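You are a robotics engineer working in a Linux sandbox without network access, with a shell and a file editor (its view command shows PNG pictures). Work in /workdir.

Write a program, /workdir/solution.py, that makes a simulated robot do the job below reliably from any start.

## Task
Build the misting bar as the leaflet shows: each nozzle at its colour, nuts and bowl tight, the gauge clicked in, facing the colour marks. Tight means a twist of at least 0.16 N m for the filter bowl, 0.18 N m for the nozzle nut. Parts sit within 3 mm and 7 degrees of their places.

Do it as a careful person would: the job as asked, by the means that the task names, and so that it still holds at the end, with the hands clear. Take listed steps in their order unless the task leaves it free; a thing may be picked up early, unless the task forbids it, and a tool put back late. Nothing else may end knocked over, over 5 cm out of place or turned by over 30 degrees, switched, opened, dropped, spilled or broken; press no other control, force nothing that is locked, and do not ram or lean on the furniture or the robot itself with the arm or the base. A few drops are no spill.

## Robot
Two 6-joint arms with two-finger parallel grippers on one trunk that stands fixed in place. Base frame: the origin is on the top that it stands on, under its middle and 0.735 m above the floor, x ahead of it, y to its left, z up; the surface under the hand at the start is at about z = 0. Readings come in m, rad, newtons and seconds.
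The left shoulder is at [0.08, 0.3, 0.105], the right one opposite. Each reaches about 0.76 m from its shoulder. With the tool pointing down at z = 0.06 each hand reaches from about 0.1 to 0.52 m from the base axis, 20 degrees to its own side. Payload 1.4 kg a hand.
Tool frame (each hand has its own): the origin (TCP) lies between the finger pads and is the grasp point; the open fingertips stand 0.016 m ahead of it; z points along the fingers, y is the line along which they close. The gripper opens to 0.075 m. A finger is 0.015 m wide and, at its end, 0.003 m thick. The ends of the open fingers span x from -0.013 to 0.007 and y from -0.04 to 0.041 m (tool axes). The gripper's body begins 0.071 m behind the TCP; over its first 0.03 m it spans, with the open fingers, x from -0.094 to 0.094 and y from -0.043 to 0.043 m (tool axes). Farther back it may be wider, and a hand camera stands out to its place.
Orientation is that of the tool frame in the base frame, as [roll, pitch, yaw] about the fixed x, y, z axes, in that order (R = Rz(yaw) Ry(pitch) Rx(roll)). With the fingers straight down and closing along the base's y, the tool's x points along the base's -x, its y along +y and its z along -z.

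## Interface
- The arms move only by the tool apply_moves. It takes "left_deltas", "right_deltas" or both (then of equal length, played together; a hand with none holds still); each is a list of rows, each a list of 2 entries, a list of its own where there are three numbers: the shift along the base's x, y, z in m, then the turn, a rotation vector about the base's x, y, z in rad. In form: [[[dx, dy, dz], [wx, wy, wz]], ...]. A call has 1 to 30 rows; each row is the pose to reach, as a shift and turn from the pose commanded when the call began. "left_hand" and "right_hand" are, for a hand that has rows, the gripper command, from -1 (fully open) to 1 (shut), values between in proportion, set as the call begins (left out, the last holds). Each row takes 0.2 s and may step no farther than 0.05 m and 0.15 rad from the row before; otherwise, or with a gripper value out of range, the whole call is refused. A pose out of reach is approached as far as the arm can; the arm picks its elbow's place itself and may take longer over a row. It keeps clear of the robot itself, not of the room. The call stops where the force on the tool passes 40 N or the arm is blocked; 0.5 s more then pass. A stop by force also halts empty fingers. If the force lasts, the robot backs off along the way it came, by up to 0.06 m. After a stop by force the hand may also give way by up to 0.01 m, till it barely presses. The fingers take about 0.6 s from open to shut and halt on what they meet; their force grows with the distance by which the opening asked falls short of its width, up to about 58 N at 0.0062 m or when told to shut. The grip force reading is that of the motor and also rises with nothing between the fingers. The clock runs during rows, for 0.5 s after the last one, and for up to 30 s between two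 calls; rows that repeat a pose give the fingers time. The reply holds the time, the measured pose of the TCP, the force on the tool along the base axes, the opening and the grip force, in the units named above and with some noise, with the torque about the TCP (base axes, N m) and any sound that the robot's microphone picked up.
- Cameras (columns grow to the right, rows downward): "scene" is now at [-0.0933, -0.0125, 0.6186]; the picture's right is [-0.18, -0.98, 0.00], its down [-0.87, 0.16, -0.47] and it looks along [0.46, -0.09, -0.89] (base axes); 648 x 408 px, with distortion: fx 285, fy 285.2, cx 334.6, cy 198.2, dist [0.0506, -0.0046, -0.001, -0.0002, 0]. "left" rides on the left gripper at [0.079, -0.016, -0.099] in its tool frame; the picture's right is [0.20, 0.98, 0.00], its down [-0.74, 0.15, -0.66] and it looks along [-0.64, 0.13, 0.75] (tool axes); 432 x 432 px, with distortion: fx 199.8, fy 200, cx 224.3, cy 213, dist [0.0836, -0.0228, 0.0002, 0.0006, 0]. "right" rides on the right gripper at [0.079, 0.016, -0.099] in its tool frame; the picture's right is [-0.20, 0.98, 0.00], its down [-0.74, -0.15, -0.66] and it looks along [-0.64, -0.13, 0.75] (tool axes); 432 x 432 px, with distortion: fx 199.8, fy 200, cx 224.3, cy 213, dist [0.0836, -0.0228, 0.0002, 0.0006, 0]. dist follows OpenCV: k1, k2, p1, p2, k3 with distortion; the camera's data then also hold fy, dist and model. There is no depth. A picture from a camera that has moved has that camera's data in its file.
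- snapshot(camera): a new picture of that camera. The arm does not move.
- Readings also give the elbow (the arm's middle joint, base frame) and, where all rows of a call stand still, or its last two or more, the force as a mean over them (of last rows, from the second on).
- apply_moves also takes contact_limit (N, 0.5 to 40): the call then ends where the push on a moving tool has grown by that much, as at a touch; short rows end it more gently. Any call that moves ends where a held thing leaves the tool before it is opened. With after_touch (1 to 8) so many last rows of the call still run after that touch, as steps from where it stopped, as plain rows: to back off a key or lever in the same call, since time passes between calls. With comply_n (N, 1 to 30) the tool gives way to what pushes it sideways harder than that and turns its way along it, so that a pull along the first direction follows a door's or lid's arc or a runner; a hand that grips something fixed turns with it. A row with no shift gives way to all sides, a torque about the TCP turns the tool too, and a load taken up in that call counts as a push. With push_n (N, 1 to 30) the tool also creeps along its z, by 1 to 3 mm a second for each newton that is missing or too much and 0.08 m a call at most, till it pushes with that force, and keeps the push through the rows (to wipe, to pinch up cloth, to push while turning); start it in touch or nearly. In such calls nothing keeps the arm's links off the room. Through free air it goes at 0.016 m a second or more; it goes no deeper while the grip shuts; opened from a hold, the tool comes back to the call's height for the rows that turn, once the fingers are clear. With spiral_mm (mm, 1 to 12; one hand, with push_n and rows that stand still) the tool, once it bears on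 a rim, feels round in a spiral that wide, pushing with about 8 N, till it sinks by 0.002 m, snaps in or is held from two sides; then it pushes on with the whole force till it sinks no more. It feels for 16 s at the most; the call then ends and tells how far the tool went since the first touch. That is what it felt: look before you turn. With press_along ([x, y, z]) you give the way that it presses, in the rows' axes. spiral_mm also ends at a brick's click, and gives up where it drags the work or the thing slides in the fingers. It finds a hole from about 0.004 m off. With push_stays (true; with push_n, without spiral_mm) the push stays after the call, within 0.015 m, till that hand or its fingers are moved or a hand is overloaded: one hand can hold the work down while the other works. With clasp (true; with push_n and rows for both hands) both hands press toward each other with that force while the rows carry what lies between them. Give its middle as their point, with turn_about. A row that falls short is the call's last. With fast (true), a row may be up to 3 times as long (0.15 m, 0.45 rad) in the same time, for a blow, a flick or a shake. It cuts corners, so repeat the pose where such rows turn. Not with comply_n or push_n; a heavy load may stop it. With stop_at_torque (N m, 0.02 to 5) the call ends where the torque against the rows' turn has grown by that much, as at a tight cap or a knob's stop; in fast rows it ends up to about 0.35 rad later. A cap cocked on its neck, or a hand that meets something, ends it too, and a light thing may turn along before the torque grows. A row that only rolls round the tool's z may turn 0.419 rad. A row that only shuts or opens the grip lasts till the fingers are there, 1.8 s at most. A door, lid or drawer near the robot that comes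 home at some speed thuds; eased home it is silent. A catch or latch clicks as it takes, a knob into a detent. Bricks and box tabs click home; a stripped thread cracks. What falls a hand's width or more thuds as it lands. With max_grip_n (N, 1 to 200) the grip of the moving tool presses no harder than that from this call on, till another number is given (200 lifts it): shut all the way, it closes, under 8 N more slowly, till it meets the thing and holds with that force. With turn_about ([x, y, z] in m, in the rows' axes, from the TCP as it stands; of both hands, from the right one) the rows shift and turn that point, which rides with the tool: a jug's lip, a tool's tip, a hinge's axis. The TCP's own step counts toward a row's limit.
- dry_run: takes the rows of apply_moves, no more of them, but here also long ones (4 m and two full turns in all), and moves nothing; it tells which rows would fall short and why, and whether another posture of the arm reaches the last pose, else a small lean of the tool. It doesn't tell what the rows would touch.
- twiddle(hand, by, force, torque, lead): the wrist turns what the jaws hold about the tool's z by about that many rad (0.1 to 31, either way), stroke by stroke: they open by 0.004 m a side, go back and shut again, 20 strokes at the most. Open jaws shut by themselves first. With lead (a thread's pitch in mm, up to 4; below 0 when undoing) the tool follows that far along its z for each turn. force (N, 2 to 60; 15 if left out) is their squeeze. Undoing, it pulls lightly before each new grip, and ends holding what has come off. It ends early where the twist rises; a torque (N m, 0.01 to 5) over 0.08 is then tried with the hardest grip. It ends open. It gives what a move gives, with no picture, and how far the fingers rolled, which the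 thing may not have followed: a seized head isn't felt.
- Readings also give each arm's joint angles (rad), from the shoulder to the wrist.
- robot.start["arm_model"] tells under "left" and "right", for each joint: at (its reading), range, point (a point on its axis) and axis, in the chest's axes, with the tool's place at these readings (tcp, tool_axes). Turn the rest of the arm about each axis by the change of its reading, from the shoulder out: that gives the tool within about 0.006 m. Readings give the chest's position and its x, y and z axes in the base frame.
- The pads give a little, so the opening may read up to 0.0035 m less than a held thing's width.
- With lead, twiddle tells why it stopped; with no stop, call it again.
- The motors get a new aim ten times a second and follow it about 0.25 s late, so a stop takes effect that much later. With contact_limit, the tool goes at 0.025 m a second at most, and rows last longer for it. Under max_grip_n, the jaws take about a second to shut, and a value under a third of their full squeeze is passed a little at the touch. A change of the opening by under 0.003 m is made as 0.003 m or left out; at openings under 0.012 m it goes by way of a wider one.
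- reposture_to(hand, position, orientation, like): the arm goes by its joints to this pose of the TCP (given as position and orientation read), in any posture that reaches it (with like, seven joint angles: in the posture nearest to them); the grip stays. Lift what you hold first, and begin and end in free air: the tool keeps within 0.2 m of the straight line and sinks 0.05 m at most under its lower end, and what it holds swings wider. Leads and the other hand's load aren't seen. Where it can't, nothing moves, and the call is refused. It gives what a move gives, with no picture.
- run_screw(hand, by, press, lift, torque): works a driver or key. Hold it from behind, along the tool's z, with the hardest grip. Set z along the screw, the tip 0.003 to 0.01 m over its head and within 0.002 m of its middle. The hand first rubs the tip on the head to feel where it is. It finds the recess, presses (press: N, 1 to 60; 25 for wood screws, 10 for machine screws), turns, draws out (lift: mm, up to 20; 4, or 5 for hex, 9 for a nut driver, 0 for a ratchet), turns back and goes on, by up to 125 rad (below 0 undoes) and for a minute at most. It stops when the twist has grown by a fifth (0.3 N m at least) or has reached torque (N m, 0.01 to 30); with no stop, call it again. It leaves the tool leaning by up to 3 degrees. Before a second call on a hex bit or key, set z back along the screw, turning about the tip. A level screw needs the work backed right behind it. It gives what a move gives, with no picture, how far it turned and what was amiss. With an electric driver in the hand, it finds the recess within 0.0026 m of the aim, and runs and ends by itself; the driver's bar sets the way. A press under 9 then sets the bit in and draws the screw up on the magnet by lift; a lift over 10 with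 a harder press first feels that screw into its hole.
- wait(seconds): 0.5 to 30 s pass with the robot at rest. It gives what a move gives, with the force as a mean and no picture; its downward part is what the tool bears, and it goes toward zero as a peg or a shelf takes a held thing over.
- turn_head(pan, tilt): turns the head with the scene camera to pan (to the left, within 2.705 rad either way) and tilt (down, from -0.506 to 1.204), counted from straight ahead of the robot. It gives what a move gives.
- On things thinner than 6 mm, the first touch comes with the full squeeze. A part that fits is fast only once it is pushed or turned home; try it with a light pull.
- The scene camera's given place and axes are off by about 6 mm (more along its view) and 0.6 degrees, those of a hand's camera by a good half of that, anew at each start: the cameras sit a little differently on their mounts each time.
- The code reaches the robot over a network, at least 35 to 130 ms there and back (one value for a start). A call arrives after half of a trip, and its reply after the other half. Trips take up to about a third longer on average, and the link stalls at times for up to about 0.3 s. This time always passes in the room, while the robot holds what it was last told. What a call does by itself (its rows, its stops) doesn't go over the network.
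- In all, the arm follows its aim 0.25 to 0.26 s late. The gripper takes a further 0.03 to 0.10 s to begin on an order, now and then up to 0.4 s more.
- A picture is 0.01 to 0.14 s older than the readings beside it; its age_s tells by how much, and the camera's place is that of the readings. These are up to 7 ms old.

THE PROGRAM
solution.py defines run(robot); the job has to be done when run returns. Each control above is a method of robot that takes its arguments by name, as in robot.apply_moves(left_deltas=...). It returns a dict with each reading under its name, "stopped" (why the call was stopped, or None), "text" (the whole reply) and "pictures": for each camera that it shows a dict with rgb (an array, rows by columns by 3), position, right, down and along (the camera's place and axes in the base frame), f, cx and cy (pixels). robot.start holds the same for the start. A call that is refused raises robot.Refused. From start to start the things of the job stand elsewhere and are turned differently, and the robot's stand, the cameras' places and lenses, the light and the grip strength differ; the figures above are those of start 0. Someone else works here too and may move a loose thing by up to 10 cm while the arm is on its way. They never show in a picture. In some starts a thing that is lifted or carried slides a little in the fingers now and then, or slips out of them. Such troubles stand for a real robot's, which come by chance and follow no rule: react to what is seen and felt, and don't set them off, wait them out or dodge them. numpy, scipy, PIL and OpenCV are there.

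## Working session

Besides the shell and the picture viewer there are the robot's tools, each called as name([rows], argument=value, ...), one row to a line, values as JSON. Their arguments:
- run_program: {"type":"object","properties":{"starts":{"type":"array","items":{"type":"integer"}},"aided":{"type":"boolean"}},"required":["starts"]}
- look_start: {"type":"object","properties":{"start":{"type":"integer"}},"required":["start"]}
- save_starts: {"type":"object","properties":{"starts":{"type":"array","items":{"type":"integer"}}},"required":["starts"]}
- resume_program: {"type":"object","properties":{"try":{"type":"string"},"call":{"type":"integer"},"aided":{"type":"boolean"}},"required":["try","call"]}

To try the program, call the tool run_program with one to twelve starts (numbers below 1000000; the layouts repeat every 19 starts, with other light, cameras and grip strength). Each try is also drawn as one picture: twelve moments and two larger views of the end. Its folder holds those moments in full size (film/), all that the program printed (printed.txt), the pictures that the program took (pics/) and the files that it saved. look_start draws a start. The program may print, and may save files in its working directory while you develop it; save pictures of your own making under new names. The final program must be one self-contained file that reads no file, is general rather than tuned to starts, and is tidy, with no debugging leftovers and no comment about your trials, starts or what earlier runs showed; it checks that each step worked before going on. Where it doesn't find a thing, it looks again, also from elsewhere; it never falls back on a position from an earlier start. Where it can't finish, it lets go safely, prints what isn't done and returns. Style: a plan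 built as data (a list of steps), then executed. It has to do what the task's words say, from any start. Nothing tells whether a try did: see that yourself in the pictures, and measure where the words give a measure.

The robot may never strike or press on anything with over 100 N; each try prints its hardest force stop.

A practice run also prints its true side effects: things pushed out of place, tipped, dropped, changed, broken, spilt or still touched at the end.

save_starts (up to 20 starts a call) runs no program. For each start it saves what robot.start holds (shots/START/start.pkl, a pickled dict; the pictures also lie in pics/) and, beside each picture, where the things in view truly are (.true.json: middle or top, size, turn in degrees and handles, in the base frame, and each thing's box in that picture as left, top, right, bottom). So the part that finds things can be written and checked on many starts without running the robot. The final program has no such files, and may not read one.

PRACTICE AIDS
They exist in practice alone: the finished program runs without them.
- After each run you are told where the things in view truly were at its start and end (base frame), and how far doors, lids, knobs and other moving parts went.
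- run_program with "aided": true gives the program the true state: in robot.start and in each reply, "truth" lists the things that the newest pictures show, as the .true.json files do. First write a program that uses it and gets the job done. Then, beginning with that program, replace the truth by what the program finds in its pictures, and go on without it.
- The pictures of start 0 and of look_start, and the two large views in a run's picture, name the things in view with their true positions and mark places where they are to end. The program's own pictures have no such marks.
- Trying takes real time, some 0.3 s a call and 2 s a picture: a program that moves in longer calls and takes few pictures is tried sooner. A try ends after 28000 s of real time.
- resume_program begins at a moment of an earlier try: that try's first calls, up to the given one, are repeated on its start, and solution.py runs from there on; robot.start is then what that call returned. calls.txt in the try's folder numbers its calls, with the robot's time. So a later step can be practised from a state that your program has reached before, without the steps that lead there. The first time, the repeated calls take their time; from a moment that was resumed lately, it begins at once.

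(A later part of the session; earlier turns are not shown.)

```bash
cd /workdir; cat src/m8_bench.py; cat src/devtrace.py
```

```text
from m7_plan import *  # dev
from devtrace import *  # dev

# ---------------------------------------------------------------- what the cameras tell of the bench

KIT = {SCREEN: 1, BOWL: 1, STRAINER: 4, NUT: 4, GAUGE: 1, **{kind: 1 for kind in NOZZLES.values()}}


def wood_gains(rgb):
    """Channel gains that give the board's wood its usual colour, or None if too little of it shows."""
    pixels = rgb[::4, ::4].reshape(-1, 3) + 1.0
    red, blue = np.log(pixels[:, 0] / pixels[:, 1]), np.log(pixels[:, 1] / pixels[:, 2])
    wood = (red > 0.13) & (red < 0.36) & (blue > 0.2) & (blue < 0.6) & (pixels[:, 1] > 60)
    return COLOURS[MATERIAL["wood"]] / np.median(pixels[wood], 0) if wood.sum() > 300 else None


def find_bar(view):
    """The bar and the colours of its marks from the filter's end on, found by the row of marks; or None."""
    size = np.array(view.image.shape[1::-1])
    patch = Patch(view, [], size / 2, size / 2 - 2, 1.0)
    spots = []
    for colour in MARKS:
        count, _, stats, centres = cv2.connectedComponentsWithStats(np.uint8(patch.density(colour) > 8))
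        spots += [(colour, view.at_height(patch.uv[0, 0] + centres[i], 19.4 * MM))
                  for i in range(1, count) if stats[i, cv2.CC_STAT_AREA] > 12]
    best, best_quality = None, 0.3
    for (_, first), (_, last) in itertools.permutations(spots, 2):
        if abs(norm(first - last) + PORT_Y[-1] * MM) > 0.015:
            continue
        places = np.linspace(first, last, 4)
        row = [min(spots, key=lambda s: norm(s[1] - place)) for place in places]
        marks = tuple(colour for colour, _ in row)
        if len(set(marks)) == 4 and norm(np.array([p for _, p in row]) - places, axis=1).max() < 0.012:
            R = about(Z, np.arctan2(-(first - last)[0], (first - last)[1]))
            bar = Body(bar_model(marks), Pose(places.mean(0) - R @ np.array([-35.4, np.mean(PORT_Y), 19.4]) * MM, R))
            fit = fit_body(bar, [view], [Body(board_model(), bar.pose)], stiffness([0.01, 0.01, 1e-5, 1e-4, 1e-4, 0.1]))
            if fit.quality > best_quality:
                best, best_quality = (bar, marks), fit.quality
    return best


def prior_about(point, origin, sigmas, R):
    """Information matrix for a pose at origin whose standard deviations hold at another point, along the axes R."""
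    lever = np.eye(6)
    lever[:3, 3:] = np.cross(np.eye(3), point - origin).T
    return lever.T @ stiffness(sigmas, R) @ lever


class Bench:
    """The fixed things, the loose parts, and the looking that keeps them up to date."""

    def __init__(self, robot, arms):
        self.robot, self.arms = robot, arms
        self.gains = {camera: [] for camera in ("scene", *SIDE)}
        self.parts, self.fixtures, self.backdrop = [], [Body(stand_model(), Pose())], []
        self.bar = self.board = self.marks = self.landmark = self.finder = None
        self.hunches, self.floor, self.looks = [], 0.075, 0
        self._terrain = None, None
        self.lenses = {arm: self.view(arm.hand, robot.start["pictures"][arm.hand]) for arm in arms}

    def view(self, camera, picture):
        gains = wood_gains(picture["rgb"])
        if gains is not None and len(self.gains[camera]) < 15:
            self.gains[camera].append(gains)
        return View(picture, np.median(self.gains[camera], 0) if self.gains[camera] else 1.0)

    def lay_out(self, bar, marks):
        self.bar, self.marks, self.board = bar, marks, Body(board_model(), bar.pose)
        self.fixtures[1:] = [bar, self.board, Body(surroundings_model(), bar.pose)]
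        self.backdrop = [Body(backdrop_model(), bar.pose)]
        self.move_bar(bar.pose)

    def move_bar(self, pose):
        """Sets the bar's pose, and with it the poses of the parts on it."""
        self.bar.pose = pose
        fitted = [part for part in self.parts if part.seat]
        for part in fitted:
            part.pose = pose @ part.seat
        pieces = self.board.model.pieces + self.bar.model.pieces_at(self.board.pose.inv @ pose)
        self.landmark = Body(Model(pieces), self.board.pose)
        self.finder = Finder(Terrain([self.board, self.bar] + fitted), self.board)

    def world(self, but=None):
        return self.fixtures + self.backdrop + [part for part in self.parts if part is not but]

    def terrain(self, but=None):
        bodies = [body for body in self.world(but) if body not in self.backdrop]
        key = [self.floor] + [(body, body.pose) for body in bodies]
        if key != self._terrain[0]:
            corner = self.board.pose(np.array([TABLE_X[1], TABLE_Y[1], 0]) * MM)
            self._terrain = key, Terrain(bodies, [(corner, normal) for normal in self.board.pose.R.T[:2]], self.floor)
        return self._terrain[1]

    def overview(self):
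        """A picture from the head."""
        view = self.view("scene", self.robot.snapshot(camera="scene")["pictures"]["scene"])
        view.robot = [Body(limb_model(arm.hand, arm.q, True), Pose()) for arm in self.arms]
        return view

    def look(self, arm):
        """A picture from a hand, with the camera's pose as the calibration has it."""
        view = self.view(arm.hand, self.robot.snapshot(camera=arm.hand)["pictures"][arm.hand])
        q = inverse(arm.hand, view.pose @ arm.rig.mount.inv)
        if abs(q - arm.q).max() < 0.02:
            arm.q = q
        self.looks += 1
        view.arm, view.links, view.number = arm, arm.links, self.looks
        view.robot = [Body(hand_model(arm.width), Pose())] + [
            Body(limb_model(each.hand, each.rig.true(each.q), each is not arm), Pose(each.rig.base)) for each in self.arms]
        self.seat(view)
        keep(view)  # dev
        return view

    @staticmethod
    def seat(view):
        view.pose, view.robot[0].pose = view.arm.rig.camera(view.links), view.arm.rig.tool(view.links)

    def sight_fingers(self, view):
        arm, fingers = view.arm, view.robot[0]
        anchor = fingers.pose
        if not arm.finger_sightings:
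            shift, middle = view.best_shift(fingers, [self.landmark], 10)
            fingers.pose = anchor.shifted((view.ray(middle + shift) - view.ray(middle)) * 0.125)
        fit = fit_body(fingers, [view], [self.landmark], stiffness([0.003] * 3 + [0.002] * 3), anchor=anchor)
        if fit.quality > 0.5:
            R = view.pose.R
            arm.finger_sightings[view.number] = view.pose.inv(fingers.pose.p), R.T @ fit.information[:3, :3] @ R

    def calibrate(self, arm, views, search=0, sigmas=(0.008,) * 3 + (0.05,) * 3):
        """Fits the arm's calibration to what its views show of the bar, the board and its own open fingers."""
        others = [b for b in self.world() if b not in (self.bar, self.board)]
        for view in views:
            self.seat(view)
            if self.floor:
                self.sight_fingers(view)
            fit = fit_camera(view, self.landmark, others, search, sigmas)
            arm.sightings.pop(view.number, None)
            if fit.quality > 0.4 and fit.count > 100:
                arm.sightings[view.number] = view.links, view.pose, fit.information
            shot(view, [self.landmark], f"cal {fit.quality:.2f} {fit.count}")  # dev
        if arm.sightings:
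            misses = arm.rig.solve(list(arm.sightings.values()), list(arm.finger_sightings.values()))
            log("cal", arm.hand, f"{fit.quality:.2f}", fit.count, misses[-1:].round(1), len(misses), (misses > 5).sum(), misses.round(1) if len(views) > 1 else "")  # dev
        for view in views:
            self.seat(view)

    def sight(self, body, view, hiding=()):
        """The bar or the board as this view has it, which takes out what is left of the arm's errors; or None."""
        world = [b for b in self.world() if b not in (body, self.bar)] + list(hiding)
        for doubt, reaches in ((1, (6, 4, 3, 2)), (2, (16, 12, 8, 6, 4, 3, 2))):
            seen = Body((self.bar if body is self.bar else self.landmark).model, body.pose)
            sigmas = (0.002 * doubt, 0.002 * doubt, 0.001, 0.003, 0.003, 0.005 * doubt**2)
            fit = fit_body(seen, [view], world, prior_about(view.arm.tool.p, body.pose.p, sigmas, np.eye(3)), reaches, gap=3.0)
            point = body.pose.inv(view.arm.tool.p)  # dev
            log("   sight %.2f" % fit.quality, fit.count, mm(seen.pose(point) - body.pose(point)), (rotvec(seen.pose.R @ body.pose.R.T) / DEG).round(2))  # dev
            if fit.quality > 0.44:
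                return seen
        return None

    def sharpness(self, arm, cameras, points):
        """How well each camera pose would show each point, from 0 to 1."""
        lens = self.lenses[arm]
        if not lens.robot:
            lens.robot, lens.pose = [Body(hand_model(arm.OPEN), arm.rig.mount.inv)], Pose()
            grid = np.stack(np.meshgrid(*(np.arange(0, n, 4) for n in lens.image.shape[1::-1])), -1)
            free = lens.cast(lens.robot, lens.ray(grid.reshape(-1, 2)))[1].reshape(grid.shape[:2]) < 0
            lens.margin = cv2.distanceTransform(np.pad(np.uint8(free), 1), cv2.DIST_L2, 3)[1:-1, 1:-1]
        columns = []
        for some in np.array_split(points, len(points) // 40 + 1):
            local = cameras.inv(some)
            cell = np.clip(lens.pixel(local) / 4, 0, np.array(lens.margin.shape[::-1]) - 1).astype(int)
            far = norm(local, axis=-1)
            steep = (cameras.p[:, None, 2] - some[:, 2]) / far
            columns.append(np.float32(np.clip((lens.margin[cell[..., 1], cell[..., 0]] - 2) / 5, 0, 1)
                                      * np.clip((0.42 - far) / 0.2, 0, 1) * np.clip((steep - 0.35) / 0.35, 0, 1)))
        return np.hstack(columns)

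    def sides(self, middle, views, world):
        """The views that show a point clearly, the nearest first."""
        def clear(view):
            ray = middle - view.pose.p
            return (ray @ view.pose.axis > 0.05 and norm(ray) < 0.45 and view.inside(view.pixel(middle), 15)
                    and view.cast(world + view.robot, unit(ray)[None])[0][0] > norm(ray) - 0.012)
        return sorted(filter(clear, views), key=lambda view: norm(middle - view.pose.p))

    def missing(self):
        held = [arm.part for arm in self.arms if arm.part]
        return [kind for kind, count in KIT.items() if sum(p.kind is kind for p in self.parts + held) < count]

    def gone(self, part, view, shown):
        """Whether the view, which has to show this share of the part's place, has it empty. Forgets the part if so."""
        world = self.world() + [arm.part for arm in self.arms if arm.part is not None and arm is view.arm]
        if part.fast or norm(part.middle - view.pose.p) > 0.28 or exposure(view, part, world) < shown:
            return False
        evidence = judge(part, [view], world)[1]
        log("   there %.2f" % evidence, part.kind.name) if shown < 0.8 else 0  # dev
        if evidence < (-0.6 if part.seat else -0.3):
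            self.parts.remove(part)
            shot(view, [part], f"gone {evidence:.2f}", part.middle)  # dev
            compare(f"GONE {evidence:.2f}", part)  # dev
        return part not in self.parts

    def audit(self, view):
        """Forgets the parts that the view plainly shows to be gone, and looks in it for those that are missing."""
        for part in list(self.parts):
            self.gone(part, view, 0.8)
        if self.missing():
            self.discover([view])

    def vacant(self, point):
        """Whether neither a known part nor the robot's stand is at this point."""
        stand = self.fixtures[0]
        return (all(norm(point - part.middle) > 0.012 for part in self.parts)
                and stand.model.distance(stand.pose.inv(point)[None])[0] > 0.008)

    def borne_out(self, part):
        """Whether two earlier doubtful finds agree with this one."""
        alike = [other for other in self.hunches if other.kind is part.kind and norm(other.middle - part.middle) < 0.004
                 and abs(other.pose.axis @ part.pose.axis) > 0.97]
        enough = len(alike) > 1 and part.sure > 0.8
        self.hunches = [other for other in self.hunches if other not in alike] if enough else self.hunches + [part]
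        return enough

    def discover(self, views, earlier=()):
        """Adds the parts of the kit that are not yet known and that these views show. Returns the doubtful finds."""
        leads = [(norm(middle - view.pose.p) + 0.2 * (self.finder.ground.under(middle) > 0.015), view, middle, kinds)
                 for view in views for middle, kinds in self.finder.blobs(self.missing(), view, self.world())]
        tried, doubtful = [], []
        for _, view, middle, kinds in sorted(leads, key=lambda lead: lead[0]):
            kinds = [kind for kind in kinds if kind in self.missing()]
            if not kinds or sum(norm(middle - place) < 0.02 for place in tried) > 1:
                continue
            sides = self.sides(middle, [*views, *earlier], self.world())
            if view not in sides or any(part.model.distance(part.pose.inv(middle)[None])[0] < 0.004 for part in self.parts):
                continue
            tried.append(middle)
            part = self.finder.identify(kinds, middle, [view] + [v for v in sides if v is not view][:2], self.world())
            if part and self.vacant(part.middle):
                (self.parts if part.sure >= 1 or self.borne_out(part) else doubtful).append(part)
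                shot(view, [part], f"found {part.kind.name} {part.sure:.2f}", part.middle)  # dev
                compare(f"found {part.sure:.2f}", part)  # dev
        return sorted((part for part in doubtful if part.kind in self.missing()), key=lambda part: -part.sure)

    def spots(self, part, count):
        """Free places on the board for putting the part down, spread over the reach of both arms."""
        grid = self.board.pose(np.array(list(itertools.product(range(-160, 125, 20), range(-410, 395, 20), [9]))) * MM)
        disc = np.concatenate([r * about(Z, np.arange(20) * np.pi / 10)[:, :, 0] for r in np.linspace(0, 1, 7)])
        under = [self.terrain(part).under(grid[:, None] + disc * (part.model.girth + margin)) for margin in (0.008, 0.03)]
        reach = np.array([norm((grid - shoulder(hand))[:, :2], axis=1) for hand in SIDE])
        free = (under[0].min(1) > 0.008) & (under[1].max(1) < 0.01) & (abs(reach.min(0) - 0.28) < 0.1)
        grid, reach = grid[free], reach[:, free]
        if not len(grid):
            return grid
        chosen = [reach.max(0).argmin(), (norm(grid - part.middle, axis=1) + abs(reach.min(0) - 0.27)).argmin()]
        while len(chosen) < count:
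            chosen.append((norm(grid[:, None] - grid[chosen], axis=-1).min(1) - 0.15 * norm(grid - part.middle, axis=1)).argmax())
        return grid[chosen]

    def waystations(self, part):
        """Where the part may be put down on its way: first standing or in its holes, then lying."""
        kind, standing, lying = part.kind, [], []
        for (*mouth, bore), foot in zip(kind.sockets, self.finder.sockets(kind)):
            if all(norm((other.middle - foot)[:2]) > 0.02 for other in self.parts if other is not part):
                play = min((bore - kind.stem[1]) / 2, 2.2)
                hole = Hole(self.board, np.array(mouth) * MM, min(kind.stem[0], 11) * MM, play=play * MM)
                slack, cost = (0, 1.6) if play < 1.5 else (20 if kind.round else 10, 0.9)
                standing += [Station(Pose(foot, about(Z, yaw * DEG)), slack=slack * DEG, tilt=50 * DEG, cost=cost, hole=hole)
                             for yaw in range(0, 1 if kind.round else 360, 15)]
        for (tip, slack), (rank, spot) in itertools.product(kind.parkings, enumerate(self.spots(part, 8))):
            for yaw in range(0, 360 if tip else 1, 30) if rank < 3 or not tip else ():
                R = about(Z, yaw * DEG) @ about(Y, tip * DEG)
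                pose = self.finder.ground.settled(kind.model, Pose(spot - R @ kind.model.centre, R))
                (lying if tip else standing).append(Station(pose, slack=slack * DEG, cost=1.5 if tip else 0.8))
        return standing, lying
# development only: logging, overlays, truth comparison
import pickle,time,os,sys,copy
from m2_vision import *
np.set_printoptions(precision=3,suppress=True,linewidth=220)
class S: tiles=[]; views=[]; truth={}; clock=0; f=None; t0=time.time(); page=0; offset=np.zeros(3); calls=0; on=False; verbose=False; fine=True
def log(*a):
    if not S.on: return
    if S.f is None: S.f=open('log.txt','w')
    print(f'[{S.calls} {S.clock:.0f}s c{time.process_time():.0f}]',*a,file=S.f,flush=True)
def mm(x): return (np.asarray(x)*1e3).round(1)
def draw(v,items,crop,size):
    im=np.clip(v.image,0,255).astype(np.uint8); x,y,r=[int(round(a)) for a in crop]; x=min(max(x,0),im.shape[1]-1); y=min(max(y,0),im.shape[0]-1)
    im=cv2.copyMakeBorder(im,r,r,r,r,0)[y:y+2*r,x:x+2*r]; o=np.array([x-r,y-r]); scale=size/(2*r); im=cv2.resize(im,(size,size),interpolation=cv2.INTER_CUBIC)
    for uv,c in items:
        for u in uv: cv2.circle(im,tuple(int(x) for x in np.round(np.clip(((u-o+.5)*scale-.5),-9e3,9e3)*8)),5,c,-1,cv2.LINE_AA,3)
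    return im
def shot(v,bodies,label,centre=None,radius=.04,size=256):
    if not S.on: return
    crop=(216,216,216) if centre is None else (*v.pixel(centre),min(radius*v.focal[0]/max((centre-v.pose.p)@v.pose.axis,.05),216))
    im=draw(v,[(v.pixel(b.pose(v.outline(b,list(bodies),3.).points)),c) for b,c in zip(bodies,[(255,0,255)]+[(0,255,255)]*20)],crop,size)[::-1,::-1].copy()
    for col,w in (((0,0,0),3),((255,255,0),1)): cv2.putText(im,f'{S.calls} {label}',(3,13),0,.42,col,w,cv2.LINE_AA)
    os.makedirs('tiles',exist_ok=True); cv2.imwrite(f'tiles/{S.page:04d}_{S.calls:04d}_{label.split()[0]}.jpg',im[:,:,::-1],[1,92]); S.page+=1
def keep(v):
    if not S.on: return
    os.makedirs('views',exist_ok=True); w=copy.copy(v); w.arm=None; w.hand=v.arm.hand; w.width=v.arm.width; w.image=None; w.raw=S.raw; w.gains=(v.image.sum((0,1))/S.raw.sum((0,1),dtype=np.float64)); w.truth=dict(S.seen); w.x=v.arm.rig.x.copy(); w.mount=v.arm.rig.mount
    w.state=[(p.kind.name,p.pose,p.seat) for p in S.bench.parts]; w.bar=S.bench.bar.pose; w.board=S.bench.board.pose; w.held=(v.arm.part.kind.name,v.arm.in_hand) if v.arm.part else None; w.offset=S.offset
    pickle.dump(w,open(f'views/{S.calls:04d}.pkl','wb'))
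NAME={'thimble strainer':'strainer','nozzle nut':'nut','filter screen':'screen','filter bowl':'bowl','pressure gauge':'gauge'}
RED=[(376,-8),(376,-58),(326,-58),(326,42),(376,42),(376,-58),(326,242),(376,-108),(376,-8),(376,-108),(376,-108),(376,-108),(376,-8),(376,192),(376,-8),(376,42),(376,-58),(376,-108),(376,-108)]
def to_true(): return Pose(np.r_[RED[int(os.getcwd().split('start')[-1].split('_')[0])%19],0]*1e-3)@S.bench.board.pose.inv
def compare(tag,part,pose=None):
    if not S.on: return
    pose=to_true()@(pose or part.pose); m=pose(part.model.centre); T=[t for t in list(S.seen.values())+list(S.truth.values()) if NAME.get(t['name'],t['name'].replace('mist ',''))==part.kind.name]
    t=min(T,key=lambda t:norm(np.array(t['centre'])-m)+(0 if t in S.seen.values() else .03)) if T else None
    log(tag,part.kind.name,mm(m),'tip %.0f'%(angle_between(pose.axis,Z)/DEG),*(('| err',mm(m-t['centre']),'tilt',t['tilt'],'yaw',t['yaw'],'true',mm(t['centre'])) if t else ()))
class Spy:
    def __init__(s,robot):
        S.robot=s; s.robot=robot; s.start=robot.start; s.Refused=robot.Refused; S.on=True; S.seen={}; s.take(robot.start)
    def take(s,r):
        S.clock=r.get('clock',S.clock)
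        if r.get('pictures'):
            S.raw=list(r['pictures'].values())[0]['rgb']; T=r.get('truth') or []
            S.seen={i:t for i,t in enumerate(T)}
            for t in T: S.truth[t['name'],round(t['centre'][0],2),round(t['centre'][1],2)]=t
    def __getattr__(s,n):
        def f(**k):
            r=getattr(s.robot,n)(**k); S.calls+=1; s.take(r); S.last=r
            extra=[l for l in r.get('text','').split('\n') if l and l.split(':')[0] not in s.start and not l.startswith(('left_','right_','stop')) and 'joints allow' not in l]
            if r.get('stopped') or (extra and n!='snapshot'): log('  <'+n+'>',(r.get('stopped') or '').split('; the comm')[0],' / '.join(extra)[:300])
            return r
        return f
S.rec=[]
def record(arm):
    if S.on: S.rec.append((S.calls,arm.hand,arm.aim.copy(),arm.q.copy(),arm.force,arm.moment,arm.width))
def _ids():
    import m8_bench as B
    D={'kind '+k.name:k for k in B.KIT}; D.update({'model '+k.name:k.model for k in B.KIT}); D['robot']=S.robot; return D
def checkpoint(job,name):
    if not S.on: return
    log("=====",name)
    if not job.plan: return
    ids={id(v):k for k,v in _ids().items()}; b=job.bench; keep=b._terrain,b.finder; b._terrain=None,None; b.finder=None
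    class P(pickle.Pickler):
        def persistent_id(s,o): return ids.get(id(o))
    os.makedirs('ckpt',exist_ok=True); P(open(f'ckpt/{S.calls:04d}.pkl','wb')).dump((job,S.truth,S.calls)); b._terrain,b.finder=keep
    pickle.dump(S.rec,open('rec.pkl','wb'))
def restore(path):
    ids=_ids()
    class U(pickle.Unpickler):
        def persistent_load(s,k): return ids[k]
    job,S.truth,S.calls=U(open(path,'rb')).load(); S.bench=job.bench; job.bench.move_bar(job.bench.bar.pose); return job
```

```bash
cd /workdir/runs; for a in 62:770:790 62:840:880 70:205:240 71:405:425 72:425:442; do IFS=: read s a b <<< "$a"; echo "== $s"; sed -n ${a},${b}p 019_start$s/log.txt | grep -v "   sight\|cal \|there" | cut -c1-175; done
```

```text
== 62
[735 1580s c152]   stroke 40 0.0269 turned 1 [-1.5  0.3 -0.6] [-1.2 -0.8  0.9] [ 0.17  0.   -0.02] inf
[737 1584s c152] ===== gauge clicked in, facing the marks
[737 1584s c157] --- leg left tilt -60 style 1 (1, -25) total 4.6 [0.25 0.77 1.16 1.33 2.06 1.82] (array([240.1, 157.7,  17.7]), True)
[740 1593s c158] recheck 0.73 gauge [489.5 239.9  17.7] tip 91 | err [-0.5 -1.1 -1.3] tilt 90 yaw 22.0 true [490. 241.  19.]
[742 1596s c158] last 0.39 gauge [490.6 240.2  17. ] tip 91 | err [ 0.6 -0.8 -2. ] tilt 90 yaw 22.0 true [490. 241.  19.]
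[744 1603s c158]    trim [2.1 0.3] [3, 4] [2.  0.1] [3, 4] [1.1 0.3]
[745 1604s c158]     sink 5.6 -0.1 -1.3
[746 1606s c158]     sink 3.7 -0.4 1.0
[747 1607s c158]     sink 1.9 -0.4 2.0
[748 1608s c158]     sink 1.9 -0.2 2.9
[748 1608s c158] pick at [-0.4 -0.5  1.9] [-0.3  0.1 -0. ]
[749 1610s c158] gripped 0.0408 0.042
[751 1611s c158]    doubt hold 0.30 1.3
[751 1611s c159] held 0.30 [-1.1  0.2 -0.3] [ 0.4 -0.  -0.7] gauge [491.4 239.5  46.3] tip 90 | err [ 1.4 -1.5 -0.7] tilt 90 yaw 22.0 true [490. 241.  47.]
[753 1619s c160]    doubt hold 0.65 2.4
[753 1619s c161] held 0.65 [0.1 0.4 3.4] [-0.   3.5 -0.7] gauge [234.2  -9.7  44.2] tip 78 | err [ 0.2 -2.7  4.2] tilt 82 yaw -86.0 true [234.  -7.  40.]
[756 1624s c161]     sink 7.8 -0.2 2.1
[756 1624s c161] put down 2.8 tip 80
[758 1627s c161] ===== gauge clicked in, facing the marks
== 62
[798 1688s c167]     sink 11.1 -0.6 -0.3
[799 1689s c167]     sink 8.5 1.2 1.8
[800 1691s c167]     sink 8.0 3.9 2.3
[800 1691s c167]   sunk 4.0 [-3.4 -2.9 -4. ] bearing 2.3 False
[801 1691s c167] held 0.84 [-0.1 -0.1 -0.4] [ 0.1 -0.4  0.1] gauge [246.1 149.4  58.4] tip 9 | err [ 1.1 -1.6 -2.6] tilt 14 yaw -12.0 true [245. 151.  61.]
[801 1691s c167]   touch [-1.7 -0.5 -3.2] [0.6 0.4 3.2]
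[804 1693s c167] held 0.93 [-0.1  0.1  0. ] [-0.1 -0.1 -0. ] gauge [248.2 150.2  64.5] tip 8 | err [ 2.2 -0.8 -2.5] tilt 12 yaw -12.0 true [246. 151.  67.]
[804 1693s c167]   line up [2.1 0.6] 2.8 tip 8.0
[805 1696s c167]    trim [2.1 0.6] [3, 4] [ 0.5 -0.7] [ 0.5 -0.7]
[808 1698s c168] held 0.90 [-0.  -0.1 -0.1] [ 0.1 -0.1 -0. ] gauge [249.6 151.7  65.2] tip 8 | err [ 2.6 -1.3 -1.8] tilt 12 yaw -12.0 true [247. 153.  67.]
[808 1698s c168]   line up [ 0.2 -1.3] 3.0 tip 8.3
[808 1698s c168]   tap 3
[809 1700s c168]     sink 10.5 -0.8 -0.2
[810 1701s c168]     sink 7.7 1.1 2.3
[810 1701s c168]   sunk 4.3 [ 0.1  1.3 -4.3] bearing 2.3 False
[811 1701s c168] held 0.77 [ 0.  -0.1 -0. ] [0. 0. 0.] gauge [248.3 152.1  57.8] tip 9 | err [ 2.3 -0.9 -3.2] tilt 14 yaw -11.0 true [246. 153.  61.]
[811 1701s c168]   touch [ 0.3  1.6 -3.8] [0.7 0.5 3.8]
[814 1703s c168] held 0.93 [-0.   0.1  0. ] [-0.1 -0.   0. ] gauge [250.3 152.6  65.3] tip 8 | err [ 2.3 -0.4 -2.7] tilt 12 yaw -11.0 true [248. 153.  68.]
[814 1703s c168]   line up [-3.3  0.3] 3.7 tip 8.1
[816 1710s c168]    trim [-3.3  0.3] [3, 4] [ 1.1 -0.9] [3, 4] [ 0.  -0.9] [ 0.  -0.9]
[817 1710s c168] held 0.89 [ 0.1  0.  -0. ] [ 0.   0.1 -0. ] gauge [247.7 153.7  65.1] tip 9 | err [ 2.7 -1.3 -1.9] tilt 13 yaw -11.0 true [245. 155.  67.]
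[817 1710s c168]   line up [-0.1 -2. ] 2.8 tip 8.8
[817 1710s c168]   tap 4
[818 1712s c168]     sink 9.1 -1.0 -1.9
[819 1713s c168]     sink 8.1 3.4 0.9
[819 1713s c168]   sunk 3.9 [-3.1  3.1 -3.9] bearing 0.9 False
[820 1713s c169] held 0.78 [ 0.  -0.1  0. ] [0.  0.1 0.1] gauge [246.4 153.8  58.4] tip 9 | err [ 1.4 -1.2 -2.6] tilt 15 yaw -11.0 true [245. 155.  61.]
[820 1713s c169]   touch [-2.4  3.5 -3.2] [0.7 0.4 3.2]
[821 1714s c169] !!! the gauge does not go in
[823 1720s c169] held 0.88 [-0.1 -0.1  0.3] [-0.2  0.2  0.2] gauge [234.2  -9.6  44.7] tip 85 | err [ 5.2 -2.6  2.7] tilt 87 yaw -85.0 true [229.  -7.  42.]
[826 1724s c169]     sink 6.7 -0.5 1.1
[826 1724s c169] put down 1.7 tip 85
[828 1727s c169] ===== gauge clicked in, facing the marks
[828 1727s c171] --- leg right tilt 55 style 4 (0, 0) total 4.3 [ 1.46  0.27  2.18  0.65  2.18 -1.72] (array([240.1, 157.7,  17.7]), True)
== 70
[182 364s c69]   line up [0.2 2.6] 2.8 tip 4.1
[184 370s c69]    trim [0.2 2.6] [4, 5] [-0.5  0.3] [5] [-0.3 -0.1] [-0.3 -0.1]
[187 372s c69] held 0.71 [-0.2  0.1  0.1] [-0.  -0.3  0. ] bowl [377.5 322.1 111.1] tip 4 | err [ 0.5 -0.9  1.1] tilt 5 yaw -85.0 true [377. 323. 110.]
[187 372s c69]   line up [-0.2 -0. ] 2.8 tip 3.7
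[187 372s c69]   tap 4
[188 374s c69]     sink 5.5 0.1 0.8
[189 375s c69]     sink 5.1 1.0 3.6
[189 375s c69]   sunk -0.4 [-0.5 -0.1  0.4] bearing 3.6 False
[191 378s c69]     sink 3.5 -0.2 1.4
[191 378s c69]     scrub along -0.0 across -0.0 z 0.5 drag -13 1.4 0.0
[192 380s c69]     scrub along 0.7 across 1.9 z 0.4 drag 4 1.3 2.279699365841976
[193 382s c69]     scrub along 1.0 across -0.0 z 0.3 drag 11 1.5 -2.803414085021889
[194 385s c69]     scrub along 1.6 across 2.3 z 0.4 drag 17 1.6 1.386303668417418
[195 387s c69]     scrub along 1.9 across 0.1 z 0.5 drag 21 1.0 -4.713432472619221
[196 389s c69]     scrub along 2.0 across 2.8 z 0.4 drag 29 1.6 1.0474294383598268
[197 392s c69]     scrub along 2.4 across 0.2 z 0.4 drag 34 1.1 -4.775045968993328
[198 393s c69]     sink 5.3 0.6 4.5
[198 393s c69]   sunk -0.6 [-1.4 -0.7  0.6] bearing 4.5 True
[200 395s c69]     sink 3.3 -0.1 1.0
[201 397s c69]     sink 3.1 -0.1 3.5
[201 397s c69]     scrub along -0.8 across 0.0 z 0.1 drag -12 3.5 0.0
[202 399s c69]     scrub along 0.1 across 1.1 z 0.2 drag 3 1.5 2.0269635899414666
[203 401s c69]     scrub along 0.2 across -0.5 z 0.2 drag 11 1.5 -2.487637133109982
[204 404s c69]     scrub along 0.7 across 2.0 z 0.2 drag 15 1.1 2.671906550377388
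[205 406s c69]     scrub along 1.3 across -0.5 z 0.2 drag 20 1.5 -2.0576751594860347
[206 409s c69]     scrub along 1.6 across 1.5 z 0.2 drag 27 1.6 1.71984789449579
[207 411s c69]     scrub along 2.0 across -0.2 z 0.3 drag 32 1.3 -2.549060272199118
[209 413s c70]    doubt hold 0.77 2.0
[209 413s c72] held 0.77 [-0.9  0.5  0.9] [-0.9 -3.7  0.1] bowl [374.6 318.4 108.6] tip 2 | err [-1.4 -1.6  0.6] tilt 3 yaw -82.0 true [376. 320. 108.]
[209 413s c72]   touch [-0.6 -0.6  0.1] [ 0.   0.  -0.1]
[210 418s c72] !!! the bowl does not go in
[212 422s c72] held 0.74 [-0.8  0.  -0.1] [-0.1 -1.2  0. ] bowl [254.8  40.7  61.5] tip 3 | err [1.8 0.7 2.5] tilt 1 yaw -95.0 true [253.  40.  59.]
[215 426s c72]     sink 8.0 0.2 0.7
[216 427s c72]     sink 7.8 -0.2 3.8
== 71
[393 765s c111]     sink 3.5 0.7 0.0
[394 766s c111]     sink 3.1 -0.4 1.3
[394 766s c111]     scrub along 0.9 across 2.0 z 0.1 drag -18 1.3 0.0
[395 768s c111]     scrub along 1.5 across 6.9 z -1.4 drag 2 0.0 5.6753422079670495
[396 770s c111]     scrub along 6.4 across -1.1 z -3.5 drag -3 -0.3 -5.06415150864752
[397 772s c111]     sink 5.3 0.3 0.1
[398 773s c111]     sink 1.5 -0.5 0.6
[399 774s c111]     sink 0.4 0.4 0.6
[399 774s c111]   sunk 4.4 [ 8.9 15.5 -4.4] bearing 0.6 True
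[400 774s c111] held 0.73 [ 0.   0.1 -0. ] [-0.2 -0.1 -0. ] red nozzle [385.7   4.9  93.9] tip 4 | err [ 1.7 -0.1 -2.1] tilt 4 yaw -131.0 true [384.   5.  96.]
[403 777s c112] inspect 1 -0.46 [-0.4  0.1 -0.6] True red nozzle [375.5  -7.9  94.6] tip 0 | err [ -8.5 -12.9  -1.4] tilt 4 yaw -131.0 true [384.   5.  96.]
[405 781s c113] inspect 1 -0.46 [-0.4  0.1 -0.6] True red nozzle [375.5  -7.9  94.6] tip 0 | err [ -8.5 -12.9  -1.4] tilt 4 yaw -131.0 true [384.   5.  96.]
[407 787s c114] inspect 2 -0.48 [-0.3  0.1  0.2] True red nozzle [375.7  -7.9  95.4] tip 0 | err [ -8.3 -12.9  -0.6] tilt 4 yaw -131.0 true [384.   5.  96.]
[407 787s c114] !!! the red nozzle is not in its place
[407 787s c114] ===== red nozzle on its strainer
== 72
[414 808s c117] --- leg left tilt 25 style 3 (0, 0) total 2.2 [-0.36 -0.23  2.35  0.97  2.    1.5 ] goal
[417 817s c118] recheck 1.82 strainer [245.3 406.3  24. ] tip 0 | err [1.3 2.3 0. ] tilt 0 yaw 18.0 true [244. 404.  24.]
[419 820s c119] last 0.93 strainer [244.4 405.5  24.1] tip 2 | err [0.4 1.5 0.1] tilt 0 yaw 18.0 true [244. 404.  24.]
[420 823s c119]    trim [-2.2 -1. ] [3] [0.6 0.1] [0.6 0.1]
[421 824s c119]     sink 4.9 0.3 -0.4
[422 825s c119]     sink 0.0 -0.3 -0.3
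[422 825s c119] pick at [ 0.  -0.1  0. ] [-0.1  1.7  0.7]
[423 827s c119] gripped 0.017 0.0178
[425 829s c119]    doubt hold 0.41 0.7
[425 829s c120] held 0.85 [1.7 0.1 3.6] [ 0.2  0.3 -0.1] strainer [244.3 407.1  53.2] tip 1 | err [0.3 3.1 0.2] tilt 1 yaw 19.0 true [244. 404.  53.]
[427 836s c120]    doubt hold 0.46 0.9
[427 836s c121] held 0.98 [ 1.2  0.2 -0.4] [-0.6 -7.7  0.3] strainer [ 372.5 -129.1  103.6] tip 10 | err [ 2.5 -0.1 -0.4] tilt 12 yaw -114.0 true [ 370. -129.  104.]
[427 836s c121]   over [-2.6 -4.3 -0. ] turn 8.0 lean 0 tool 26
[429 841s c122] held 0.99 [ 0.1  0.  -0.1] [ 0.2 -0.1 -0. ] strainer [218.6  -8.5  41.5] tip 30 | err [ 1.6 -0.5 -0.5] tilt 27 yaw -65.0 true [217.  -8.  42.]
[432 845s c122]     sink 6.0 0.1 0.6
```

```bash
cd /workdir; cat dev/vw.py; cat dev/tt.py | head -20; sed -n 1,265p src/m6_arm.py | sed -n 95,265p
```

```text
# saved views of a run
import os; os.environ['OMP_NUM_THREADS']='1'
import sys,glob,time,types; sys.path.insert(0,'/workdir/src')
from mb_job import *
KINDS={k.name:k for k in KIT}; BAR,BOARD,SUR,BACK,STAND=bar_model(),board_model(),surroundings_model(),backdrop_model(),stand_model()
def getview(run,call):
    v=pickle.load(open(glob.glob(f'/workdir/runs/{run}/views/{call:04d}.pkl')[0],'rb')); v.image=v.raw.astype(np.float32)*np.float32(v.gains); v.call=call; v.run=run
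    v.barb,v.boardb=Body(BAR,v.bar),Body(BOARD,v.board); v.fix=[v.barb,v.boardb,Body(SUR,v.board),Body(BACK,v.board),Body(STAND,Pose())]
    v.parts=[Part(KINDS[n].model,p,kind=KINDS[n],seat=s) for n,p,s in v.state]; v.tool=v.robot[0].pose
    v.true=Pose(np.r_[RED[int(run.split('start')[-1].split('_')[0])%19],0]*1e-3)@v.board.inv
    return v
def calls(run): return [int(f[-8:-4]) for f in sorted(glob.glob(f'/workdir/runs/{run}/views/*.pkl'))]
def truth(v,name): return [t for t in v.truth.values() if NAME.get(t['name'],t['name'].replace('mist ',''))==name]
def sheet(T,c=6,out='v'):
    T=T+[T[0]*0]*(-len(T)%c); cv2.imwrite(f'/workdir/pics/{out}.png',np.vstack([np.hstack(T[i:i+c]) for i in range(0,len(T),c)])[:,:,::-1])
def tile(v,bodies,label,centre=None,radius=.04,size=256):
    crop=(216,216,216) if centre is None else (*v.pixel(centre),min(radius*v.focal[0]/max((centre-v.pose.p)@v.pose.axis,.05),216))
    im=draw(v,[(v.pixel(b.pose(v.outline(b,list(bodies),3.).points)),c) for b,c in zip(bodies,[(255,0,255)]+[(0,255,255)]*20)],crop,size)[::-1,::-1].copy()
    for col,w in (((0,0,0),3),((255,255,0),1)): cv2.putText(im,label,(3,13),0,.42,col,w,cv2.LINE_AA)
    return im
# contact sheet of tiles by log line call number range: tt.py RUN first_call last_call [pattern] [cols]
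import sys,glob,cv2,numpy as np,re
a=sys.argv[1:]+[None]*5
T=[]
for spec in a[0].split(','):
    r,lo,hi=spec.split(':')
    for f in sorted(glob.glob(f'/workdir/runs/*{r}/tiles/*.jpg')):
        n=f.split('/')[-1].split('_')
        if int(lo)<=int(n[1])<=int(hi) and re.search(a[1] or '',n[2]): T.append(cv2.resize(cv2.imread(f),(256,256)))
c=int(a[2] or 5); print(len(T)); T=T[:25]; T+=[T[0]*0]*(-len(T)%c)
cv2.imwrite('/workdir/pics/v.png',np.vstack([np.hstack(T[i:i+c]) for i in range(0,len(T),c)]))
                                              orientation=Rotation.from_matrix(pose.R).as_euler("xyz").tolist()))
            self.aim, self.aim_known = q, True
        except self.robot.Refused as refusal:
            print(f"the {self.hand} arm keeps its last command: {refusal}")

    def _take_up_play(self, before, aims):
        q, play, travel, lag = before, self.play, 0, self.friction()[0]
        for aim in aims:
            step = np.clip(q, aim - lag, aim + lag) - q
            q, play, travel = q + step, np.clip(play + step, -self.PLAY, self.PLAY), travel + abs(step)
        self.play = np.where(travel > 0.01, play, np.clip(self.play + self.q - before, -self.PLAY, self.PLAY))

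    def _play_rows(self, rows, options):
        """One call. Returns what was amiss, or None. A stop sets both arms' commands to where they are."""
        before, deltas = self.q, forward(self.hand, rows).minus(forward(self.hand, self.aim)).reshape(-1, 2, 3)
        reply = self.note(self.robot.apply_moves(**{f"{self.hand}_deltas": deltas.tolist()}, **options))
        self.aim, short = rows[-1], "out of reach" in reply["text"]
        self._take_up_play(before, rows)
        record(self)  # dev
        if reply["stopped"] or short:
            for arm in (self, self.other):
                arm.note(reply)
                arm.aim, arm.aim_known = arm.q, False
        if "leant on" in reply["text"] or short and abs(self.q - rows[-1]).max() > 0.06:
            return reply["stopped"] or "blocked"
        return reply["stopped"]

    def send(self, aims, width=None, **options):
        """Commands these joint angles, one row each. Returns whether a torque that was asked for ended the move."""
        aims = np.clip(aims, LIMITS[:, 0] - 0.02, LIMITS[:, 1] + 0.02)
        aims = subdivided(self.hand, np.vstack([self.aim, aims]), 0.049, 0.148)[1:]
        if width is not None:
            options[f"{self.hand}_hand"], self.shut = float(np.clip(1 - 2 * width / self.OPEN, -1, 1)), width == 0
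        for rows in np.array_split(aims, (len(aims) + 29) // 30):
            way, amiss = np.vstack([self.q, rows]), self._play_rows(rows, options)
            if self.part and (amiss and "left the tool" in amiss or self.width < self.holding - 0.006):
                name, self.part = self.part.kind.name, None
                raise Setback(f"the {name} slipped out of the fingers", self.tool.p)
            if amiss and "torque" in amiss:
                return True
            if amiss and "blocked" in amiss:
                refuge = way[max(norm(way - self.q, axis=1).argmin() - 3, 0)]
                refuge = refuge + self.friction()[0] * np.clip((refuge - self.q) / 0.003, -1, 1)
                self._play_rows(subdivided(self.hand, np.array([self.aim, refuge]), 0.03, 0.1)[1:31], {})
            if amiss:
                raise Setback(f"the {self.hand} arm was stopped: {amiss.partition(';')[0]}")
        return False

    def follow(self, path, pace=1.0, push=None, **options):
        """Takes the links through these joint angles, leading each joint by what its friction holds back.

        push: a force to exert meanwhile, and the point of the tool where it acts."""
        path = paced(self.hand, np.vstack([self.links, path]), pace)
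        (lags, sags), lean = self.friction(path), np.clip(self.lean, -1, 1)
        slack, aims = self.aim + sags[0] - self.links - (lags[0] + self.PLAY) * lean, []
        for before, q, lag, sag in zip(path, path[1:], lags[1:], sags[1:]):
            lean = np.clip(lean + (q - before) / 0.003, -1, 1)
            slack = slack * np.clip(1 - abs(q - before) / 0.01, 0, 1)
            aims.append(q + (lag + self.PLAY) * lean - sag + slack + (self.strain(q, *push) if push else 0))
        return self.send(np.array(aims), **options)

    def strain(self, q, force, point):
        """How far the command must lie beyond the joints for a point of the tool to exert this force."""
        return force @ self.rig.slopes(q, point) / self.STIFFNESS

    def line(self, start, goal):
        """Joint angles along the straight way between two tool poses, as far as it is in reach."""
        change = goal.minus(start)
        share = np.linspace(0, 1, int(max(norm(change[:3]) / 0.006, norm(change[3:]) / 0.05)) + 2)[:, None]
        path = self.rig.joints(Pose(start.p + share * change[:3], rot(share * change[3:]) @ start.R))
        room = joint_room(path)
        return path[np.cumprod(room > np.clip(room[0] - 0.005, -0.06, -0.01)) > 0]

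    def rest(self):
        """Takes the strain off the joints."""
        self.send(self.q[None])

    def grip(self, width, rows=3, **options):
        """Sets the opening with the arm at rest, and once more if the call is cut short."""
        held = self.part
        try:
            self.send(np.tile(self.q, (rows, 1)), width=width, **options)
        except Setback:
            if held:
                raise
            self.send(np.tile(self.q, (rows, 1)), width=width, **options)

    def swing(self, point, height, step=0.004, ease=True):
        """Takes a point of the tool to a height with the shoulder alone, which leaves the other joints undisturbed."""
        change, (lag, sag) = (self.rig.swung(self.links, point, height) - self.links)[1], self.friction()
        begin = self.q[1] - sag[1] + np.sign(change) * lag[1] * max(np.sign(change) * self.lean[1], 0.85)
        share = np.linspace(0, 1, int(abs(height - self.tool(point)[2]) / step) + 3)[1:]
        aims = np.tile(self.q if ease else self.aim, (len(share), 1))
        aims[:, 1] = begin + change * (1 - (1 - share) ** 1.6)
        self.send(aims)

    @property
    def bearing(self):
        """Roughly the force with which the shoulder presses down, beyond its friction."""
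        lever = max(norm((self.reading.p - shoulder(self.hand))[:2]), 0.25)
        return ((self.lean - 1) * self.friction()[0] * self.STIFFNESS)[1] / lever

    def sink(self, point, height, force=2.0, stage=0.006):
        """Swings a point of the tool down in stages, to a height or until it bears on something or the wrist gives.
        Returns what is left."""
        for count in range(12):
            before, above = self.q, self.tool(point)[2] - height
            if above < 0.0007:
                break
            self.swing(point, height + max(above - stage, 0), 0.0025, ease=not count)
            given = self.rig.slopes(self.links, point)[2, 2:] @ (self.q - before)[2:]
            log("    sink", mm(self.tool(point)[2] - height), mm(given), "%.1f" % self.bearing) if S.fine else 0  # dev
            if self.bearing > force or given > max(0.4 * min(above, stage), 0.0008) or count > 1 and not self.aim_known:
                break
        return self.tool(point)[2] - height

    def scrub(self, point, reach):
        """Feels for a hole near a point of the tool that bears on its rim: lifts it, sets it down this far to one side
        and zigzags it lightly across to the other. Returns whether it sank in or was caught on the way."""
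        start, J = self.tool(point), self.rig.slopes(self.links, point)
        along = np.eye(6)[3] * np.copysign(1 / norm(J[:2, 3]), J[2, 3])
        level, across = -SHOULDER * (J[2] @ along) / J[2, 1], 1 / norm(J[:2, 0])
        way, up = unit(J @ (along + level)), self.rig.swung(self.links, point, start[2] + 0.002)
        self.follow([up, up - reach * (along + level)], 0.06)
        self.sink(point, start[2] - 0.003, 1.2, 0.003)
        middle, swerve, progress = self.q[0], 1, np.linspace(0, 0.0022, 10)[1:, None]
        for _ in range(7):
            moved, (lag, sag) = self.tool(point) - start, self.friction()
            drag = (np.sign(along[3]) * self.lean[3] - 1) * lag[3]
            log("    scrub along %.1f across %.1f z %.1f drag %.0f" % (moved @ way / MM, np.cross(Z, way) @ moved / MM, moved[2] / MM, drag * 1e3), "%.1f" % self.bearing, mm(self.q[0] - middle) / across)  # dev
            if moved[2] < -0.0014 or drag > 0.032:
                return True
            if moved @ way > reach:
                break
            aims = self.q + progress * (along + level)
            aims[:, 1] += lag[1] - sag[1] + 0.0018 * across
            aims[:, 3] += np.sign(along[3]) * (lag[3] + max(drag, 0)) - sag[3]
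            aims[:, 0] = middle + swerve * (lag[0] + self.PLAY[0] + 1.2 * reach * across) * np.repeat([1, -1, 1], 3)
            self.send(aims)
            swerve = -swerve
        return False

    def miss(self, point, target):
        """How far beside the target a swing would take a point of the tool."""
        return (target - self.rig.tool(self.rig.swung(self.links, point, target[2]))(point))[:2]

    def trim(self, point, target, tolerance, tries=3):
        """Shakes a joint or two into the place from which a swing takes a point of the tool to the target."""
        trail = []  # dev
        for _ in range(tries):
            miss = self.miss(point, target)
            trail.append(mm(miss))  # dev
            if norm(miss) < tolerance:
                break
            if norm(miss) > 0.025:
                raise Setback(f"the {self.hand} hand is too far off its aim")
            J = self.rig.slopes(self.rig.swung(self.links, point, target[2]), point)
            J = J[:2] - np.outer(J[:2, 1] / J[2, 1], J[2])
            choices = []
            for joints in map(list, itertools.chain(*(itertools.combinations((0, 2, 3, 4, 5), n) for n in (1, 2)))):
                A = J[:, joints]
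                change = np.linalg.solve(A.T @ A + 4e-5 * np.eye(len(joints)), A.T @ miss)
                scatter = ((A * self.SCATTER[joints]) ** 2).sum()
                choices.append((norm(miss - A @ change) ** 2 + scatter + 1e-4 * change @ change, joints, change))
            _, joints, change = min(choices, key=lambda c: c[0])
            trail.append(joints)  # dev
            aims, (lag, sag) = np.tile(self.q, (len(self.DITHER), 1)), self.friction()
            aims[:, joints] = (self.links - sag)[joints] + change + np.outer(self.DITHER, np.copysign(lag[joints], change))
            self.send(aims)
            self.play[joints] = 0
        log("   trim", *trail, mm(self.miss(point, target)))  # dev
```

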